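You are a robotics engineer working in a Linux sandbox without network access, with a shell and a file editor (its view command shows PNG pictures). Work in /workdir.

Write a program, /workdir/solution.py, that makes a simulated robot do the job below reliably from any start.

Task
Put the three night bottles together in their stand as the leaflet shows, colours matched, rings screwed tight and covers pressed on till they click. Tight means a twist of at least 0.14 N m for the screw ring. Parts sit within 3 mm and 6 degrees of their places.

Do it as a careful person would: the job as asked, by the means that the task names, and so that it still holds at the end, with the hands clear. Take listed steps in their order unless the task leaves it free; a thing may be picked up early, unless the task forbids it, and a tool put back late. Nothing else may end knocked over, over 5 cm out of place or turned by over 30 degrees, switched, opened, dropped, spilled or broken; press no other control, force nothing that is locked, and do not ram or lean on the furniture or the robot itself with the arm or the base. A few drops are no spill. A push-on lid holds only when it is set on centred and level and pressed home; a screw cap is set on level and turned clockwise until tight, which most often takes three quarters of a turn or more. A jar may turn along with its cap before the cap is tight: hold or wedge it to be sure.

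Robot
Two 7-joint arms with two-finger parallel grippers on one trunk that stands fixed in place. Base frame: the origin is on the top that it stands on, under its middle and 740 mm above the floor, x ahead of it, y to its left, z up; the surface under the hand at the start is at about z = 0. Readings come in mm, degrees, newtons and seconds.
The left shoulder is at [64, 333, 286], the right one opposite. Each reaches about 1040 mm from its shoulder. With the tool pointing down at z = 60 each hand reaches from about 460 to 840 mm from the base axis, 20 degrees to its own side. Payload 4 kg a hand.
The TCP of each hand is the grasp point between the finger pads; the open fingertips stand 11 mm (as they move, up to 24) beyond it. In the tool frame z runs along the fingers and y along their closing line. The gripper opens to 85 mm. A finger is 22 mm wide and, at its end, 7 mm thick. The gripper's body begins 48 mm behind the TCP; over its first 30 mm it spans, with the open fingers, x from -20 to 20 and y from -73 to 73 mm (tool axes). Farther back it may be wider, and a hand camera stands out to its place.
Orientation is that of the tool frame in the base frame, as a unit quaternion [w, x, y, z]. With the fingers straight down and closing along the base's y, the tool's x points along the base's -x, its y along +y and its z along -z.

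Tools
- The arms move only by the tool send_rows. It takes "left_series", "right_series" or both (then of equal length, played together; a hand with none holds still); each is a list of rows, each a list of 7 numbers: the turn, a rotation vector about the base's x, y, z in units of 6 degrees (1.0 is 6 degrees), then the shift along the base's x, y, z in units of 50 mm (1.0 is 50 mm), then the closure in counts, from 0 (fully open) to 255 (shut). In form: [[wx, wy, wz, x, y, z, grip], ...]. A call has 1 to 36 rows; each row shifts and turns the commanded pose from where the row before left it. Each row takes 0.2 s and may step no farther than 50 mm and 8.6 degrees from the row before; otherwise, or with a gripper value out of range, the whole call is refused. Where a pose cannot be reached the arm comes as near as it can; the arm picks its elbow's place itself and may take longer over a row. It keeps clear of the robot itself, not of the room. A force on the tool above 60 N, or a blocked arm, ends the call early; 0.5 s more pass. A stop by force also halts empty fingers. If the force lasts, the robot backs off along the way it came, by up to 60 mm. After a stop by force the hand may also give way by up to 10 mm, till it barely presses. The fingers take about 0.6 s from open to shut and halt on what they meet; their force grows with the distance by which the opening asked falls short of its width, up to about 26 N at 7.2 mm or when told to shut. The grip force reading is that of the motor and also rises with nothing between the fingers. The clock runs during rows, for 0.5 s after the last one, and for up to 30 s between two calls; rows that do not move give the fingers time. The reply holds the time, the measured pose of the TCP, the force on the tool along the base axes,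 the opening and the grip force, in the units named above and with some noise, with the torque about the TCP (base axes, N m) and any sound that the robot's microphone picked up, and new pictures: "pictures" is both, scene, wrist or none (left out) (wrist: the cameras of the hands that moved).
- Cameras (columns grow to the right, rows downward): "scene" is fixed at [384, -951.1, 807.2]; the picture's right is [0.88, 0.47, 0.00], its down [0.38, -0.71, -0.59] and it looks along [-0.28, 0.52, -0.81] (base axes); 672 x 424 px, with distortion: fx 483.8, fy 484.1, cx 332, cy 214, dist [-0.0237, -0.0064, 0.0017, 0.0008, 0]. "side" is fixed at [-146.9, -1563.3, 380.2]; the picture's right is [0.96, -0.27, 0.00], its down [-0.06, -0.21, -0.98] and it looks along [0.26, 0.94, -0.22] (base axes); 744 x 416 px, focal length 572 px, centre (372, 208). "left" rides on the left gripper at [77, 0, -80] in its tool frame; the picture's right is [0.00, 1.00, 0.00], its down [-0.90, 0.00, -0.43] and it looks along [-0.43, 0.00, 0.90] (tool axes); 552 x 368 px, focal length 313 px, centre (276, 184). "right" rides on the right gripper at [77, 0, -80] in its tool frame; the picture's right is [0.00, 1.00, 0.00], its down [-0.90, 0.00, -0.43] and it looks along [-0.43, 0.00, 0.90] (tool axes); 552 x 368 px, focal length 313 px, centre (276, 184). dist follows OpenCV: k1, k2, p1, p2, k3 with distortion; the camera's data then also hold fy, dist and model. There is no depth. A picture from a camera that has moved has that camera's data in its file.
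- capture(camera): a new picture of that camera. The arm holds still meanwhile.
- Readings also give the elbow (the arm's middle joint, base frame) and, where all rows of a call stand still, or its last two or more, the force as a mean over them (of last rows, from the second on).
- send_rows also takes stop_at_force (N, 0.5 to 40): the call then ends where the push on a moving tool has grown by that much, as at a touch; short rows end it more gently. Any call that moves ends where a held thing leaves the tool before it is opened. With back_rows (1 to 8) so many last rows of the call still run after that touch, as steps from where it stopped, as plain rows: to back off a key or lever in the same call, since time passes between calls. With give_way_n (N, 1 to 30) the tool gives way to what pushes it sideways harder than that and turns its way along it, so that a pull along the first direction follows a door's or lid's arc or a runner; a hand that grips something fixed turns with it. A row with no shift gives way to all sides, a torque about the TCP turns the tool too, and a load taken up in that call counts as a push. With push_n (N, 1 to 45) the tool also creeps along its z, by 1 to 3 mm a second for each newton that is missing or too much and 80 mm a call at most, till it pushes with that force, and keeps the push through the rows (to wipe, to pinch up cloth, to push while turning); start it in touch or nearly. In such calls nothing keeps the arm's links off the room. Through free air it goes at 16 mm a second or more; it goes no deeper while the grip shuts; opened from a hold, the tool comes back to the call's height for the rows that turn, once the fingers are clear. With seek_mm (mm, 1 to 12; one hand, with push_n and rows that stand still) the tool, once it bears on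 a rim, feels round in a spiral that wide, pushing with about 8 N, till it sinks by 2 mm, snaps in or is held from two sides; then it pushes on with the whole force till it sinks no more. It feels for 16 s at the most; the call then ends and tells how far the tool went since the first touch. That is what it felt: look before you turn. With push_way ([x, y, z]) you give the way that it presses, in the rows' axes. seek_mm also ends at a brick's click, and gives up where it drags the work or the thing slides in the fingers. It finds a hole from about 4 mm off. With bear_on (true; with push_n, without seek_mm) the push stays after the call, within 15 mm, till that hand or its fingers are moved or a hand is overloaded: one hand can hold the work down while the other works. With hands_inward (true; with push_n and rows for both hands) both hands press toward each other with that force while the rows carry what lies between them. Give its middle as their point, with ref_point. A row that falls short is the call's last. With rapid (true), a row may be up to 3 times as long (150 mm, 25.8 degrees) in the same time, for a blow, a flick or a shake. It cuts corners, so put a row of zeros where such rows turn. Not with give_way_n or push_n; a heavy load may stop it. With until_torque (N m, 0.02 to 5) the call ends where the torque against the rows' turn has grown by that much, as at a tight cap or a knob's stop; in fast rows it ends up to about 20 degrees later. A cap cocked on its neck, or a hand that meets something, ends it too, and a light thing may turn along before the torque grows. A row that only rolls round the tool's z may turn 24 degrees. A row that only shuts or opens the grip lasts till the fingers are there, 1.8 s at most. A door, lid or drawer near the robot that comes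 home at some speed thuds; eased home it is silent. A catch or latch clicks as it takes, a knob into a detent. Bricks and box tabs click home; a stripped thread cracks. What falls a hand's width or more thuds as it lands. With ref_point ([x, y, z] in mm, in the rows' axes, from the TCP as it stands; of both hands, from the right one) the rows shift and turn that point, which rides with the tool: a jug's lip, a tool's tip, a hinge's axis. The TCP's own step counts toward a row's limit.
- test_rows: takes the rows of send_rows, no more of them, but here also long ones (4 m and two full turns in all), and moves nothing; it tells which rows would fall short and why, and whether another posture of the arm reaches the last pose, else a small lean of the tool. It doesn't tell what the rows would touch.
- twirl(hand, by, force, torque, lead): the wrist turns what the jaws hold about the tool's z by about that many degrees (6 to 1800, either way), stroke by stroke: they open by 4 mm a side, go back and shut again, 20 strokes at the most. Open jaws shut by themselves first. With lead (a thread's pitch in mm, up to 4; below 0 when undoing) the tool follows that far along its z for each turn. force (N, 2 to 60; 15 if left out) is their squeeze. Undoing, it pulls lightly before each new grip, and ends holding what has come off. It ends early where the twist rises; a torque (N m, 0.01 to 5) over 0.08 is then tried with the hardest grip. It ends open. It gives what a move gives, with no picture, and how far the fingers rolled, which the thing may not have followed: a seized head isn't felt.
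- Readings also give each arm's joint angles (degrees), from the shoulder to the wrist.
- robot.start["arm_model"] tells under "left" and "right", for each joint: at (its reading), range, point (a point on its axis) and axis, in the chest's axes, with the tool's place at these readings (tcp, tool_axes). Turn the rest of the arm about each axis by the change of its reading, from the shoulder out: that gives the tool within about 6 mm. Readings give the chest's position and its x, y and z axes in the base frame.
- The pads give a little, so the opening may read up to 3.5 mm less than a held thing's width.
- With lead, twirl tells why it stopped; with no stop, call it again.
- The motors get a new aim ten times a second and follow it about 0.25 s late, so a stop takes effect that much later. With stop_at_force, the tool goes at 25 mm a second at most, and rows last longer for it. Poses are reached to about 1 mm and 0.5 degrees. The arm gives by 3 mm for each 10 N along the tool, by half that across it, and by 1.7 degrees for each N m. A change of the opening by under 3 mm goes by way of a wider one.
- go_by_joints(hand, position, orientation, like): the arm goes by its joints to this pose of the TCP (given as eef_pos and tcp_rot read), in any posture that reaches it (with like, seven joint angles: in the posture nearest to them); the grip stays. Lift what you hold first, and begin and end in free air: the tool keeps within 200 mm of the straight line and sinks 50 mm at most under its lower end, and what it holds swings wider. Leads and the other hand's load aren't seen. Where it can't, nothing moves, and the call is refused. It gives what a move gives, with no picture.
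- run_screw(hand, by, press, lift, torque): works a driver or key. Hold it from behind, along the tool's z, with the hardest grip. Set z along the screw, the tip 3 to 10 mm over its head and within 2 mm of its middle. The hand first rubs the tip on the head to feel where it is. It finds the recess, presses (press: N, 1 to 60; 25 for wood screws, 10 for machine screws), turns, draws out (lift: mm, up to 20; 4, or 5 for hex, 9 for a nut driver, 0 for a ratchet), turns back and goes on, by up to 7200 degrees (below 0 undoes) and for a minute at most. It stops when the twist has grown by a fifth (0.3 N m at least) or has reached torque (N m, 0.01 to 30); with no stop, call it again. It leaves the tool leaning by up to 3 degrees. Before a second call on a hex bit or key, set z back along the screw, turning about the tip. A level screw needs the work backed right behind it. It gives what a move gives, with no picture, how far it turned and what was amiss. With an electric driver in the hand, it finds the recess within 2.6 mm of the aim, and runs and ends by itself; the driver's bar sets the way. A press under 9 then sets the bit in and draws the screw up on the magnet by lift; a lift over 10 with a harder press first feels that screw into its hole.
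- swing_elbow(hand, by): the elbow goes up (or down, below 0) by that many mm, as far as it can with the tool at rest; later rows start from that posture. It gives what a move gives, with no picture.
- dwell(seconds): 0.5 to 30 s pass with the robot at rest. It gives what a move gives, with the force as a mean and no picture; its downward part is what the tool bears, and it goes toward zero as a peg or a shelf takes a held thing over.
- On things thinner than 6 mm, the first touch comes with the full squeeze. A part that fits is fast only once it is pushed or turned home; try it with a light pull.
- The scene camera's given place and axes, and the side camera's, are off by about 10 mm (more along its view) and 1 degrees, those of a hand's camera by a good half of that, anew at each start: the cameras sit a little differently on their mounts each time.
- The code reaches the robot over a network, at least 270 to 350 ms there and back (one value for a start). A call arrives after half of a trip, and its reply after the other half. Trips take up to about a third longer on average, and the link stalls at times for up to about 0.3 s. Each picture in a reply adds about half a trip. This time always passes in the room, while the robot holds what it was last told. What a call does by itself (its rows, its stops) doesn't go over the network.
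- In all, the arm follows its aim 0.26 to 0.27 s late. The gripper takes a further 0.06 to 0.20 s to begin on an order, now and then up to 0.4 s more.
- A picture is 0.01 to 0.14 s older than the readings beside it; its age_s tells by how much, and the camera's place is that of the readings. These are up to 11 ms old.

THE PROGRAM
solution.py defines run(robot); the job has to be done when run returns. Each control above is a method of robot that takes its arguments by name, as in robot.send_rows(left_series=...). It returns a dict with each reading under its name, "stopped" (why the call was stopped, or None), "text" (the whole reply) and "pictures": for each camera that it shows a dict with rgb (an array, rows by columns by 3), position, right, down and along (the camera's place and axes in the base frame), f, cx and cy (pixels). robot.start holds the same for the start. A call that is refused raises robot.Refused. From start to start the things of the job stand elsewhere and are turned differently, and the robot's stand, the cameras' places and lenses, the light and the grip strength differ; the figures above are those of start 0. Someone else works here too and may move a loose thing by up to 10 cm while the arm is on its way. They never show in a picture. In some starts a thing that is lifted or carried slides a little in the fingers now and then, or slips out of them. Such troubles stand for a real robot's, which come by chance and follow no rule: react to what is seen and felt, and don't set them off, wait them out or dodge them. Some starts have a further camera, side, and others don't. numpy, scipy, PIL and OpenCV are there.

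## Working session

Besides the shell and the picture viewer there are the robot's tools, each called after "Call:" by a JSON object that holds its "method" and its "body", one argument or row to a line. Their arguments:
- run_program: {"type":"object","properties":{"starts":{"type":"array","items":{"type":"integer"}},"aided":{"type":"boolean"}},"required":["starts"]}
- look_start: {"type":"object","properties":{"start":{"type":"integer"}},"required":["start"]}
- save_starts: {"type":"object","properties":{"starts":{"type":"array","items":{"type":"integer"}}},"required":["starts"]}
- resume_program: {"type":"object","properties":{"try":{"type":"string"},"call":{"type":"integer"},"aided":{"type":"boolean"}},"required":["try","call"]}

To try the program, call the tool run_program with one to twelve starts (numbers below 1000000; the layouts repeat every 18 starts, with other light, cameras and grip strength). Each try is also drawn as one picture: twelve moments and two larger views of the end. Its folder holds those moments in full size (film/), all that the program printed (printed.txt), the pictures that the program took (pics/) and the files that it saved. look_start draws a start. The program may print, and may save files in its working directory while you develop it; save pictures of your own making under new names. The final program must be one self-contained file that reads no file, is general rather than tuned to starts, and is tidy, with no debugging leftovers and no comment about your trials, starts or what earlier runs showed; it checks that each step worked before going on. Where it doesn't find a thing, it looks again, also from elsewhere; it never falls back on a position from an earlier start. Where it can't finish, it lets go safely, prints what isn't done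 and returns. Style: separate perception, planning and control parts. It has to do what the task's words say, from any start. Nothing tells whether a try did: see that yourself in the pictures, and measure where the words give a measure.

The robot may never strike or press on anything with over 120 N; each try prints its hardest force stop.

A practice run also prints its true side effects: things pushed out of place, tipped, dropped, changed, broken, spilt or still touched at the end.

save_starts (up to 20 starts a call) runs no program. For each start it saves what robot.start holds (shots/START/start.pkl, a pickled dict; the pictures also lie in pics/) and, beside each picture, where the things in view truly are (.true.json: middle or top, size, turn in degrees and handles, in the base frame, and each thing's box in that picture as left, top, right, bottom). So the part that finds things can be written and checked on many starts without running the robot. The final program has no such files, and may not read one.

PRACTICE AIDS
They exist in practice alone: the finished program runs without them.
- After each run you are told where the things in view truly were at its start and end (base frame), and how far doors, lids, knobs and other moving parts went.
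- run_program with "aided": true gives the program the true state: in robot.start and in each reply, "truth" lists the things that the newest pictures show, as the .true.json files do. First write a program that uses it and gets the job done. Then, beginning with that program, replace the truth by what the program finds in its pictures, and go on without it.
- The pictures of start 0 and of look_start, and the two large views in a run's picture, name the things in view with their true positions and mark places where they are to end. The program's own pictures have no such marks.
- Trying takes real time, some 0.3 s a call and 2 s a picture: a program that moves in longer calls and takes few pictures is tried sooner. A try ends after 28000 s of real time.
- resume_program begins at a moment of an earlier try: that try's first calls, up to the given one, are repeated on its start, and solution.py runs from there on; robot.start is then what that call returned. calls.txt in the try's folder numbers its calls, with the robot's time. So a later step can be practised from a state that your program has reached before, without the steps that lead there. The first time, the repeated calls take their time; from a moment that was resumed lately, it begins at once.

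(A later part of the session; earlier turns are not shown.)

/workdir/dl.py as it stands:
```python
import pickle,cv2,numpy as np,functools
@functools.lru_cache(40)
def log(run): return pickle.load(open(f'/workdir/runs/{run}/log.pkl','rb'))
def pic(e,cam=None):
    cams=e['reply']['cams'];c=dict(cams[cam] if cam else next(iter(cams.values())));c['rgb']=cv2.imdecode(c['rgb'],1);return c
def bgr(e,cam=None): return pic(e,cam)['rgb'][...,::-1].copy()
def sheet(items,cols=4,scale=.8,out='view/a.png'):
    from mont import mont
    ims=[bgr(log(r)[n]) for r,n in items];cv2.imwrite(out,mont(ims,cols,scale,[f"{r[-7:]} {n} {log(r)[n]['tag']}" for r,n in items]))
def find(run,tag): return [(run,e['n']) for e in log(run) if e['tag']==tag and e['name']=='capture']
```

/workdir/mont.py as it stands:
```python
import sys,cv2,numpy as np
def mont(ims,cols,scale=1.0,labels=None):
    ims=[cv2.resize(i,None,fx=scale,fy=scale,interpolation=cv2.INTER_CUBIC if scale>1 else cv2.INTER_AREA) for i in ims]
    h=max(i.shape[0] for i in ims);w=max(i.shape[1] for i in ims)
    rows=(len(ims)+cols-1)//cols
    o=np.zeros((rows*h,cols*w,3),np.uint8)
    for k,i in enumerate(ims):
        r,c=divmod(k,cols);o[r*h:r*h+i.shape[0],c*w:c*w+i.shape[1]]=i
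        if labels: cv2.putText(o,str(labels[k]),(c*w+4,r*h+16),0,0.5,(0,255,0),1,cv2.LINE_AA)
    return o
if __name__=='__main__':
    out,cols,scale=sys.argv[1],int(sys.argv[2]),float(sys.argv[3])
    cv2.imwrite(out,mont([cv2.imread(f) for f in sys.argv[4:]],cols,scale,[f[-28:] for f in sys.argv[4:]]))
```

```bash
cd /workdir; cat exp_ring.py | head -80; for r in 009 010 011 012; do echo "== $r"; grep -i -n "torque\|tz\|twist" runs/${r}_start0/printed.txt | head -30; done
```

```text
_su=Job.set_up
def set_up(j):
    _su(j);j.undone={c:'skipped' for c in j.bench.stand.colours[1:]}
Job.set_up=set_up
_lower=Job.lower
def _z(name,foot):
    T=[t for t in _R[0].last.get('truth',[]) if t['name']==name and gap(t['centre'],foot)<20]
    return T and (np.round(np.array(T[0]['centre'])-at_height(foot,0),1).tolist(),T[0]['tilt'])
def lower(j,foot):
    if j.held.shape is not RING:return _lower(j,foot)
    arm,s=j.arm,j.seated;rng=np.random.default_rng(int(abs(foot[0]*100)));N=_R[0].note
    for k in range(14):
        off=rng.uniform(.6,1.7)*heading(rng.uniform(0,360));t=Pose(s.p+off,s.R)
        arm.reach(t.raised(24),step=10.);arm.home_in(t.raised(20),t.raised(13),t.raised(-2.5));dz=arm.pose.p[2]-s.p[2];arm.look();a=_z('screw ring',foot);b=_z('night bottle',foot);msg=f"EXP dz={dz:.1f} ring={a} bottle={b}"
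        if dz>2.2 and k%3:
            p=arm.aim;arm.move(p.turned([0,0,8],foot),p.turned([0,0,-4],foot),p,p,turn_step=4.,push_n=8.,push_way=DOWN);arm.look();msg+=f" wiggle dz={arm.pose.p[2]-s.p[2]:.1f} {_z('screw ring',foot)}"
        arm.move(arm.aim.lifted_to(arm.pose.p[2]+12),step=6.);arm.look();b=_z('night bottle',foot);N(msg,'lift',b and b[0][2],arm.force[2])
        if b and b[0][2]>64:
            arm.move(arm.aim.raised(-10),step=6.);p=arm.aim;arm.move(p.turned([0,0,24],foot).raised(2),p.turned([0,0,24],foot).raised(12),step=4.);arm.look();b=_z('night bottle',foot);N('EXP undo lift',b and b[0][2])
            if b and b[0][2]>64:
                arm.touch(arm.aim.raised(-16));return True
    arm.reach(s.raised(24),step=10.);return _lower(j,foot)
Job.lower=lower
== 009
3:[216.6] right turn 0.03 p=[ 191.6 -337.9  112.8] azt=[39.61 25.46] q=[  7.2  19.2 -13.  139.9  16.8  47.1   5. ] F=[ 0.6 -1.4  2.3] T=[ 0.02  0.04 -0.03] w=47.9 gf=25.9 stop=stopped in row 2 (right hand): the torque grew by the amount asked; the commanded pose is now the measured one
5:    tz -0.04290000000000001
7:[219.8] right turn 0.05 p=[ 191.7 -337.9  112.8] azt=[39.29 25.84] q=[  7.2  19.4 -12.9 139.7  16.7  47.4   4.8] F=[0.6 0.1 1.6] T=[ 0.04 -0.01  0.  ] w=47.9 gf=25.7 stop=stopped in row 2 (right hand): the torque grew by the amount asked; the commanded pose is now the measured one
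9:    tz -0.0029900000000000143
11:[223.0] right turn 0.07 p=[ 191.9 -337.9  112.7] azt=[39.06 26.06] q=[  7.2  19.7 -12.8 139.5  16.6  47.6   4.7] F=[ 0.1 -0.7  1.5] T=[-0.03 -0.04 -0.01] w=47.9 gf=25.7 stop=stopped in row 2 (right hand): the torque grew by the amount asked; the commanded pose is now the measured one
13:    tz -0.015440000000000006
15:[226.2] right turn 0.09 p=[ 192.  -337.7  112.7] azt=[38.4 26.2] q=[  7.1  19.9 -12.6 139.3  16.4  47.8   4.5] F=[ 0.1 -0.7  1.9] T=[-0.01  0.03  0.02] w=47.9 gf=25.5 stop=stopped in row 2 (right hand): the torque grew by the amount asked; the commanded pose is now the measured one
17:    tz 0.01447
19:[229.4] right turn 0.11 p=[ 192.5 -337.6  112.6] azt=[37.75 26.71] q=[  7.2  20.4 -12.5 138.8  16.3  48.2   4.2] F=[-0.7 -1.5  2.2] T=[-0.04 -0.03 -0.01] w=47.9 gf=25.4 stop=stopped in row 2 (right hand): the torque grew by the amount asked; the commanded pose is now the measured one
21:    tz -0.016770000000000018
23:[232.6] right turn 0.13 p=[ 192.2 -337.9  112.5] azt=[37.08 26.84] q=[  6.9  20.4 -12.3 138.8  16.   48.3   4.3] F=[0.7 0.5 1.3] T=[0.   0.05 0.  ] w=47.9 gf=26.1 stop=stopped in row 2 (right hand): the torque grew by the amount asked; the commanded pose is now the measured one
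25:    tz -0.0006700000000000217
27:[235.8] right turn 0.16 p=[ 192.1 -337.9  112.4] azt=[36.72 26.95] q=[  6.8  20.6 -12.2 138.6  15.9  48.4   4.1] F=[0.5 0.4 0.8] T=[-0.02  0.04  0.02] w=47.9 gf=25.5 stop=stopped in row 2 (right hand): the torque grew by the amount asked; the commanded pose is now the measured one
29:    tz 0.019789999999999988
36:left_ft_torque: [0.02, -0.04, -0.01]
45:right_ft_torque: [-0.04, 0.16, -0.01]
== 010
2:[216.4] right turn 3 0.04 p=[ 191.2 -338.1  113. ] azt=[37.6 25.3] q=[  6.3  19.  -12.6 139.8  16.   47.1   4.9] F=[-0.1 -0.4  0.5] T=[ 0.03 -0.11 -0.04] w=47.9 gf=25.7 stop=stopped in row 3 (right hand): the torque grew by the amount asked; the commanded pose is now the measured one
4:    tz -0.04189
6:[219.5] right turn 3 0.06 p=[ 191.  -338.1  112.9] azt=[36.74 25.35] q=[  6.1  19.1 -12.4 139.7  15.7  47.1   4.9] F=[0.1 0.4 0.6] T=[ 0.02 -0.03  0.03] w=47.9 gf=26.2 stop=stopped in row 3 (right hand): the torque grew by the amount asked; the commanded pose is now the measured one
8:    tz 0.031810000000000005
10:[223.0] right turn 3 0.08 p=[ 191.4 -339.   113. ] azt=[32.22 25.56] q=[  4.6  19.5 -11.3 139.   14.2  47.6   4.2] F=[1.1 0.6 0.1] T=[ 0.01 -0.05 -0.01] w=47.9 gf=26.0 stop=stopped in row 3 (right hand): the torque grew by the amount asked; the commanded pose is now the measured one
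12:    tz -0.011659999999999997
14:[226.8] right turn 3 0.1 p=[ 191.7 -339.3  113. ] azt=[27.35 25.52] q=[  3.   19.7 -10.1 138.5  12.4  47.9   3.6] F=[ 0.9 -0.4  0.6] T=[ 0.01 -0.04  0.02] w=47.9 gf=25.2 stop=stopped in row 4 (right hand): the torque grew by the amount asked; the commanded pose is now the measured one
16:    tz 0.013090000000000015
20:    tz 0.09685
22:[234.9] right turn 8 0.08 p=[ 193.5 -341.6  112.8] azt=[14.76 25.58] q=[ -1.6  20.1  -7.2 137.3   8.   48.5   2.4] F=[0.5 0.  1.4] T=[ 0.   -0.05  0.02] w=47.9 gf=25.6 stop=stopped in row 2 (right hand): the torque grew by the amount asked; the commanded pose is now the measured one
24:    tz 0.01880000000000001
26:[237.8] right turn 8 0.1 p=[ 193.3 -341.2  113. ] azt=[14.04 25.69] q=[ -1.8  20.2  -7.  137.1   7.7  48.6   2.4] F=[-0.6  0.3  0.4] T=[0.03 0.02 0.01] w=47.9 gf=25.9 stop=stopped in row 2 (right hand): the torque grew by the amount asked; the commanded pose is now the measured one
28:    tz 0.01417000000000001
30:[240.9] right turn 8 0.13 p=[ 193.6 -341.2  113. ] azt=[13.08 25.77] q=[ -2.1  20.3  -6.8 137.    7.4  48.7   2.2] F=[ 1.3 -0.8  0.8] T=[ 0.01 -0.05  0.05] w=47.9 gf=25.6 stop=stopped in row 3 (right hand): the torque grew by the amount asked; the commanded pose is now the measured one
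32:    tz 0.03947999999999999
34:[244.5] right turn 8 0.16 p=[ 193.4 -341.9  113. ] azt=[ 9.31 25.94] q=[ -3.4  20.5  -5.9 136.7   6.   48.9   1.8] F=[-0.4  0.1  1. ] T=[ 0.03 -0.04 -0.04] w=47.9 gf=25.3 stop=stopped in row 3 (right hand): the torque grew by the amount asked; the commanded pose is now the measured one
36:    tz -0.03831999999999999
40:    tz 0.05694000000000002
42:[252.2] right turn 16 0.16 p=[ 193.1 -344.2  112.5] azt=[-3.44 26.51] q=[ -8.   20.9  -3.  136.2   1.6  49.4   0.4] F=[ 0.3 -0.1  1.1] T=[ 0.04 -0.05 -0.02] w=47.9 gf=25.1 stop=stopped in row 3 (right hand): the torque grew by the amount asked; the commanded pose is now the measured one
44:    tz -0.020750000000000005
46:[255.3] right turn 16 0.2 p=[ 193.7 -344.3  112.6] azt=[-4.64 26.77] q=[ -8.6  21.2  -2.7 135.9   1.1  49.7   0.4] F=[1.  0.3 1.3] T=[ 0.   -0.05 -0.01] w=47.9 gf=25.4 stop=stopped in row 3 (right hand): the torque grew by the amount asked; the commanded pose is now the measured one
48:    tz -0.007089999999999992
50:[259.5] right turn 16 0.25 p=[ 193.7 -345.3  112.2] azt=[-12.36  27.21] q=[-11.4  21.5  -1.  135.8  -1.7  49.9  -0.4] F=[ 0.6 -0.3  0.8] T=[ 0.01 -0.02  0.  ] w=47.9 gf=25.6 stop=stopped in row 5 (right hand): the torque grew by the amount asked; the commanded pose is now the measured one
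52:    tz -0.0018299999999999896
56:    tz 0.06084999999999998
== 011
15:[235.2] right turn 35 0.15 p=[ 186.2 -342.8  138.4] azt=[38.39 25.45] q=[  5.5  13.6 -13.2 139.   14.4  52.9   8. ] F=[-0.1 -0.1  3.1] T=[ 0.03 -0.1  -0.02] w=42.1 gf=25.9 stop=stopped in row 3 (right hand): the torque grew by the amount asked; the commanded pose is now the measured one
17:    tz -0.020050000000000002
19:[239.0] right turn 35 0.2 p=[ 186.4 -342.8  138.3] azt=[35.9  25.72] q=[  4.9  14.  -12.6 138.5  13.8  53.3   7.3] F=[-0.4 -0.3  4.9] T=[ 0.07 -0.05 -0.04] w=42.1 gf=25.4 stop=stopped in row 3 (right hand): the torque grew by the amount asked; the commanded pose is now the measured one
21:    tz -0.04014000000000001
23:[245.4] right turn 35 0.25 p=[ 186.6 -343.6  138. ] azt=[20.35 25.85] q=[  0.1  15.   -8.6 136.8   8.9  54.3   4.5] F=[-0.5 -0.1  5.2] T=[0.03 0.01 0.  ] w=42.1 gf=25.9 stop=stopped in row 10 (right hand): the torque grew by the amount asked; the commanded pose is now the measured one
25:    tz -0.0002100000000000108
27:[249.0] right turn 35 0.3 p=[ 186.7 -343.4  137.9] azt=[19.65 26.29] q=[  0.2  15.4  -8.4 136.5   8.8  54.5   4.1] F=[ 0.4 -0.7  5.4] T=[ 0.04 -0.05  0.02] w=42.1 gf=25.9 stop=stopped in row 2 (right hand): the torque grew by the amount asked; the commanded pose is now the measured one
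29:    tz 0.01877
31:[252.6] right turn 35 0.35 p=[ 186.6 -343.3  137.9] azt=[18.98 26.76] q=[  0.2  15.7  -8.2 136.2   8.6  54.9   3.7] F=[1.  0.3 5.2] T=[ 0.   -0.02  0.06] w=42.1 gf=25.9 stop=stopped in row 3 (right hand): the torque grew by the amount asked; the commanded pose is now the measured one
33:    tz 0.06028000000000001
35:[256.2] right turn 35 0.4 p=[ 186.7 -343.4  137.9] azt=[18.03 27.08] q=[  0.   16.1  -7.9 136.    8.4  55.1   3.5] F=[ 0.7 -0.1  6.5] T=[ 0.04 -0.03  0.01] w=42.1 gf=26.1 stop=stopped in row 3 (right hand): the torque grew by the amount asked; the commanded pose is now the measured one
37:    tz 0.009759999999999986
39:[259.9] right turn 35 0.45 p=[ 187.  -343.6  138. ] azt=[16.98 27.52] q=[ -0.3  16.6  -7.6 135.5   8.1  55.6   3.2] F=[-0.5 -1.3  5.8] T=[0.05 0.01 0.  ] w=42.1 gf=26.1 stop=stopped in row 3 (right hand): the torque grew by the amount asked; the commanded pose is now the measured one
41:    tz -0.0026500000000000117
43:[263.7] right turn 35 0.5 p=[ 187.5 -343.9  138. ] azt=[15.53 27.8 ] q=[ -0.8  16.9  -7.2 135.2   7.6  55.9   3. ] F=[-0.3  0.   5.5] T=[ 0.03 -0.04  0.04] w=42.1 gf=26.3 stop=stopped in row 3 (right hand): the torque grew by the amount asked; the commanded pose is now the measured one
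45:    tz 0.039880000000000006
47:[267.4] right turn 45 0.5 p=[ 186.9 -343.8  138. ] azt=[14.46 28.24] q=[ -1.   17.2  -6.9 135.    7.3  56.1   2.8] F=[-0.8  0.6  6.2] T=[0.04 0.03 0.02] w=42.4 gf=25.6 stop=stopped in row 3 (right hand): the torque grew by the amount asked; the commanded pose is now the measured one
49:    tz 0.020899999999999995
51:[271.2] right turn 45 0.6 p=[ 186.3 -343.7  137.9] azt=[13.18 28.81] q=[ -1.3  17.7  -6.5 134.6   6.9  56.6   2.5] F=[-0.2  0.6  6.4] T=[ 0.02 -0.02  0.01] w=42.4 gf=25.7 stop=stopped in row 3 (right hand): the torque grew by the amount asked; the commanded pose is now the measured one
53:    tz 0.01074000000000001
55:[276.4] right turn 45 0.7 p=[ 186.5 -344.2  137.9] azt=[ 4.14 29.32] q=[ -4.4  18.3  -4.2 133.9   4.   57.2   1.2] F=[1.6 0.2 6.6] T=[ 0.   -0.04  0.02] w=42.4 gf=26.0 stop=stopped in row 7 (right hand): the torque grew by the amount asked; the commanded pose is now the measured one
57:    tz 0.02141999999999998
== 012
42:dict_keys(['stopped', 'text', 'time', 'left_eef_pos', 'left_tcp_rot', 'left_wrist_force', 'left_mean force', 'left_ft_torque', 'left_width', 'left_grip_force', 'left_joint angles', 'left_elbow', 'right_eef_pos', 'right_tcp_rot', 'right_wrist_force', 'right_mean force', 'right_ft_torque', 'right_width', 'right_grip_force', 'right_joint angles', 'right_elbow', "right joints allow a turn about the tool's z of", 'chest position', 'chest axes', 'truth', 'pictures'])
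```

```bash
cd /workdir; cat > /tmp/ends.py <<'E'
import sys,cv2,glob
sys.path.insert(0,'/workdir')
from mont import mont
ims=[];names=[]
for run in sys.argv[2:]:
    F=sorted(glob.glob(f'/workdir/runs/{run}/pics/*.png'),key=lambda f:int(f.split('/')[-1].split('_')[0]))
    ims.append(cv2.imread(F[-1]));names.append(run[4:])
cv2.imwrite(sys.argv[1],mont(ims,4,.8,names))
E
python3 /tmp/ends.py view/a.png $(ls runs | grep -E '^(028|029)_')
```

```text
(no output)
```

View /workdir/view/a.png

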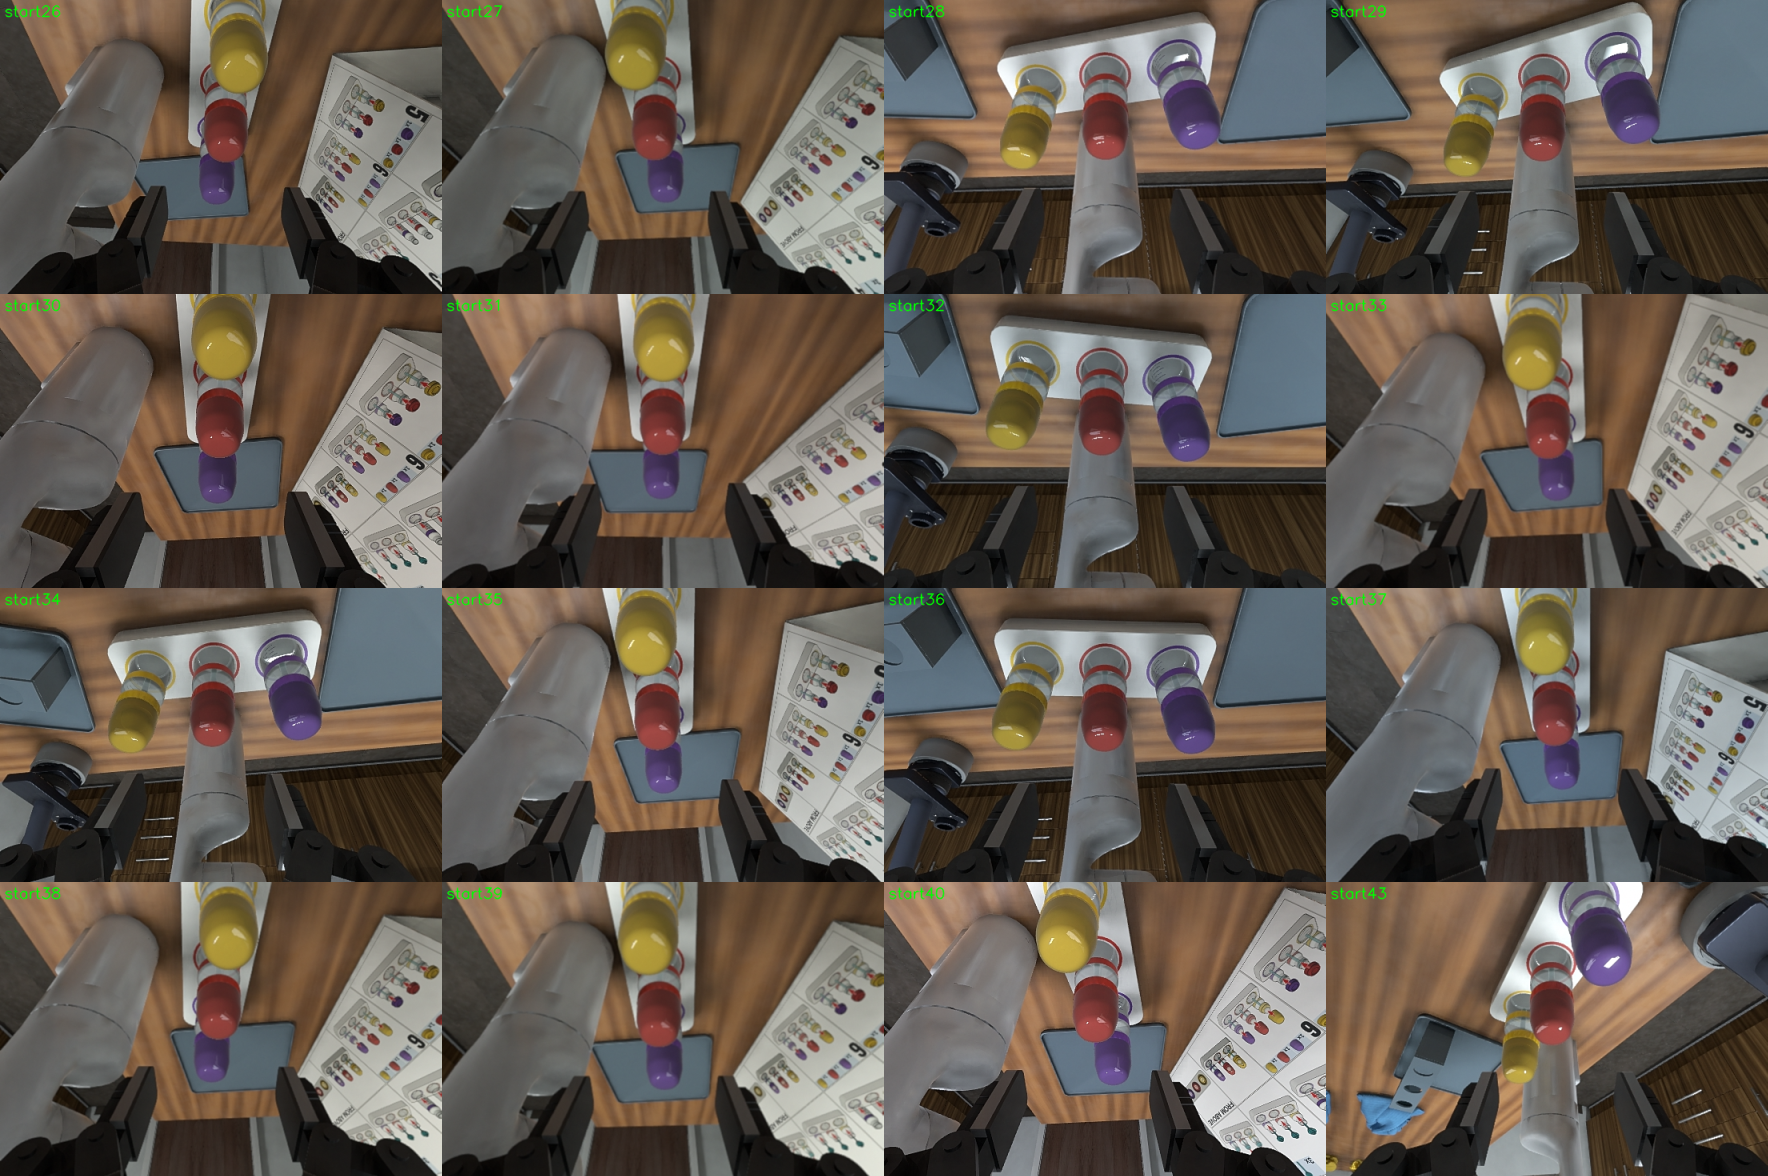

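```bash
cd /workdir; cat > /tmp/vents.py <<'E'
import sys,cv2,glob,numpy as np
sys.path.insert(0,'/workdir')
from mont import mont
ims=[];names=[]
for run in sys.argv[2:]:
    F=sorted(glob.glob(f'/workdir/runs/{run}/pics/*.png'),key=lambda f:int(f.split('/')[-1].split('_')[0]))
    best=None
    for f in F:
        im=cv2.imread(f);h=cv2.cvtColor(cv2.GaussianBlur(im,(0,0),1),cv2.COLOR_BGR2HSV)
        m=((h[...,0]>80)&(h[...,0]<98)&(h[...,1]>130)&(h[...,2]>45)).astype(np.uint8)
        n,l,s,c=cv2.connectedComponentsWithStats(m)
        if (s[1:,4]>350).sum()>=3: best=f
    ims.append(cv2.imread(best));names.append(run[4:]+' '+best.split('/')[-1][:3])
cv2.imwrite(sys.argv[1],mont(ims,4,.7,names))
E
python3 /tmp/vents.py view/a.png $(ls runs | grep -E '^(028|029)_')
cat > /tmp/tq2.py <<'E'
import sys; sys.path.insert(0,'/workdir')
from dl import log
import numpy as np
def near(T,name,p):
    c=[t for t in T if t['name']==name and np.hypot(t['centre'][0]-p[0],t['centre'][1]-p[1])<15 and t['centre'][2]>50]
    return c[0] if c else {}
for run,n in (('027_start2',372),('027_start0',602)):
    L=log(run);p=L[n]['reply']['right_eef_pos']
    for e in L[n-17:n+3]:
        r=e['reply'];T=r.get('truth',[]);a,b=near(T,'screw ring',p),near(T,'night bottle',p)
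        print(e['n'],e['name'],'turn' if e['kw'].get('until_torque') else '',a.get('yaw'),a.get('centre'),b.get('yaw'),r['right_ft_torque'],r['right_wrist_force'],(r.get('stopped') or '')[:20])
E
python3 /tmp/tq2.py
```

```text
355 send_rows  158.0 [206.0, -255.0, 117.0] -131.0 [-0.06, -0.01, -0.01] [-0.4, -0.1, 3.1] 
356 send_rows turn 50.0 [207.0, -256.0, 116.0] -132.0 [0.13, 0.11, 0.01] [-2.8, 3.3, 28.8] 
357 send_rows  50.0 [206.0, -255.0, 116.0] -132.0 [-0.02, -0.03, -0.02] [0.5, 0.1, -0.1] 
358 send_rows  50.0 [206.0, -255.0, 116.0] -132.0 [0.01, -0.01, 0.01] [0.2, 0.2, 0.0] 
359 send_rows  49.0 [207.0, -255.0, 116.0] -132.0 [0.01, -0.1, 0.01] [0.0, 0.6, 3.1] 
360 send_rows turn -58.0 [207.0, -256.0, 114.0] -133.0 [0.13, 0.04, -0.03] [-3.1, 4.0, 28.5] 
361 send_rows  -58.0 [206.0, -254.0, 115.0] -133.0 [0.01, -0.03, -0.03] [0.3, -0.2, 0.0] 
362 send_rows  -58.0 [206.0, -254.0, 115.0] -133.0 [-0.02, 0.02, 0.0] [-0.7, 0.0, 0.0] 
363 send_rows  -59.0 [207.0, -254.0, 115.0] -133.0 [0.01, 0.01, 0.01] [-0.4, 0.2, 4.2] 
364 send_rows turn -167.0 [208.0, -255.0, 113.0] -134.0 [0.17, 0.15, 0.0] [-3.2, 3.6, 28.4] 
365 send_rows  -167.0 [206.0, -255.0, 113.0] -132.0 [-0.01, -0.02, 0.0] [0.3, 0.7, -0.3] 
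366 send_rows  -167.0 [206.0, -255.0, 113.0] -132.0 [-0.01, -0.02, 0.0] [0.1, -0.5, 0.0] 
367 send_rows  -167.0 [207.0, -254.0, 114.0] -132.0 [-0.01, -0.03, -0.02] [0.2, -0.1, 3.4] 
368 send_rows turn 85.0 [208.0, -255.0, 112.0] -133.0 [0.04, 0.11, 0.07] [-2.5, 3.3, 30.9] 
369 send_rows  85.0 [206.0, -255.0, 112.0] -134.0 [0.01, 0.03, 0.04] [0.0, 1.0, 0.5] 
370 send_rows  85.0 [206.0, -255.0, 112.0] -134.0 [0.01, -0.01, 0.03] [0.3, 0.2, -0.5] 
371 send_rows  85.0 [206.0, -255.0, 112.0] -134.0 [-0.01, 0.0, 0.02] [-0.3, 0.5, 0.7] 
372 send_rows turn 61.0 [207.0, -254.0, 112.0] -138.0 [0.04, 0.01, -0.02] [0.1, -0.5, 2.0] stopped in row 5 (ri
373 send_rows  61.0 [207.0, -254.0, 112.0] -138.0 [0.02, -0.05, 0.0] [-0.9, 0.1, -0.9] 
374 send_rows  61.0 [207.0, -254.0, 112.0] -138.0 [0.01, 0.01, -0.03] [0.4, -0.1, -0.2] 
585 send_rows  157.0 [196.0, -257.0, 117.0] -125.0 [0.0, -0.03, 0.02] [0.0, 0.4, 0.6] 
586 send_rows turn 49.0 [197.0, -258.0, 115.0] -126.0 [0.16, 0.01, 0.04] [-0.3, 2.0, 29.2] 
587 send_rows  49.0 [196.0, -257.0, 116.0] -127.0 [0.03, 0.03, 0.02] [-0.5, -0.3, 1.2] 
588 send_rows  49.0 [196.0, -257.0, 116.0] -127.0 [0.01, 0.01, -0.02] [-0.5, -0.6, -0.4] 
589 send_rows  49.0 [196.0, -257.0, 116.0] -127.0 [0.0, -0.02, -0.01] [-0.1, 0.0, 0.9] 
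590 send_rows turn -60.0 [197.0, -258.0, 114.0] -128.0 [0.15, 0.0, 0.02] [-0.8, 3.7, 29.3] 
591 send_rows  -60.0 [197.0, -258.0, 115.0] -128.0 [-0.01, 0.04, 0.0] [1.1, 0.4, -0.3] 
592 send_rows  -60.0 [197.0, -258.0, 115.0] -128.0 [-0.03, 0.01, 0.0] [-0.1, 0.3, 0.4] 
593 send_rows  -60.0 [195.0, -258.0, 115.0] -128.0 [0.03, 0.01, 0.01] [0.5, 0.2, 0.5] 
594 send_rows turn -168.0 [197.0, -259.0, 113.0] -130.0 [0.03, -0.01, 0.03] [-0.5, 2.5, 29.6] 
595 send_rows  -168.0 [196.0, -258.0, 113.0] -130.0 [0.01, -0.01, 0.0] [-0.7, -0.1, -0.3] 
596 send_rows  -168.0 [196.0, -258.0, 113.0] -130.0 [0.01, 0.03, 0.01] [-0.1, 0.8, 0.3] 
597 send_rows  -168.0 [196.0, -258.0, 114.0] -130.0 [-0.01, 0.04, 0.01] [-1.0, 0.2, 2.9] 
598 send_rows turn 84.0 [197.0, -259.0, 112.0] -131.0 [0.03, 0.0, 0.15] [-0.7, 3.0, 30.4] 
599 send_rows  83.0 [197.0, -258.0, 112.0] -132.0 [-0.01, -0.01, 0.02] [0.7, 0.7, -0.3] 
600 send_rows  83.0 [197.0, -258.0, 112.0] -132.0 [0.01, -0.03, -0.01] [-0.2, 0.1, 0.3] 
601 send_rows  83.0 [195.0, -258.0, 112.0] -132.0 [0.03, 0.07, -0.02] [-0.3, -0.2, 4.0] 
602 send_rows turn 63.0 [197.0, -258.0, 112.0] -136.0 [0.01, -0.02, 0.03] [0.7, -0.4, 1.8] stopped in row 4 (ri
603 send_rows  63.0 [197.0, -258.0, 112.0] -136.0 [0.0, -0.04, 0.02] [0.3, -0.2, 0.2] 
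604 capture  63.0 [197.0, -258.0, 112.0] -136.0 [0.0, -0.04, 0.02] [0.3, -0.2, 0.2] 
```

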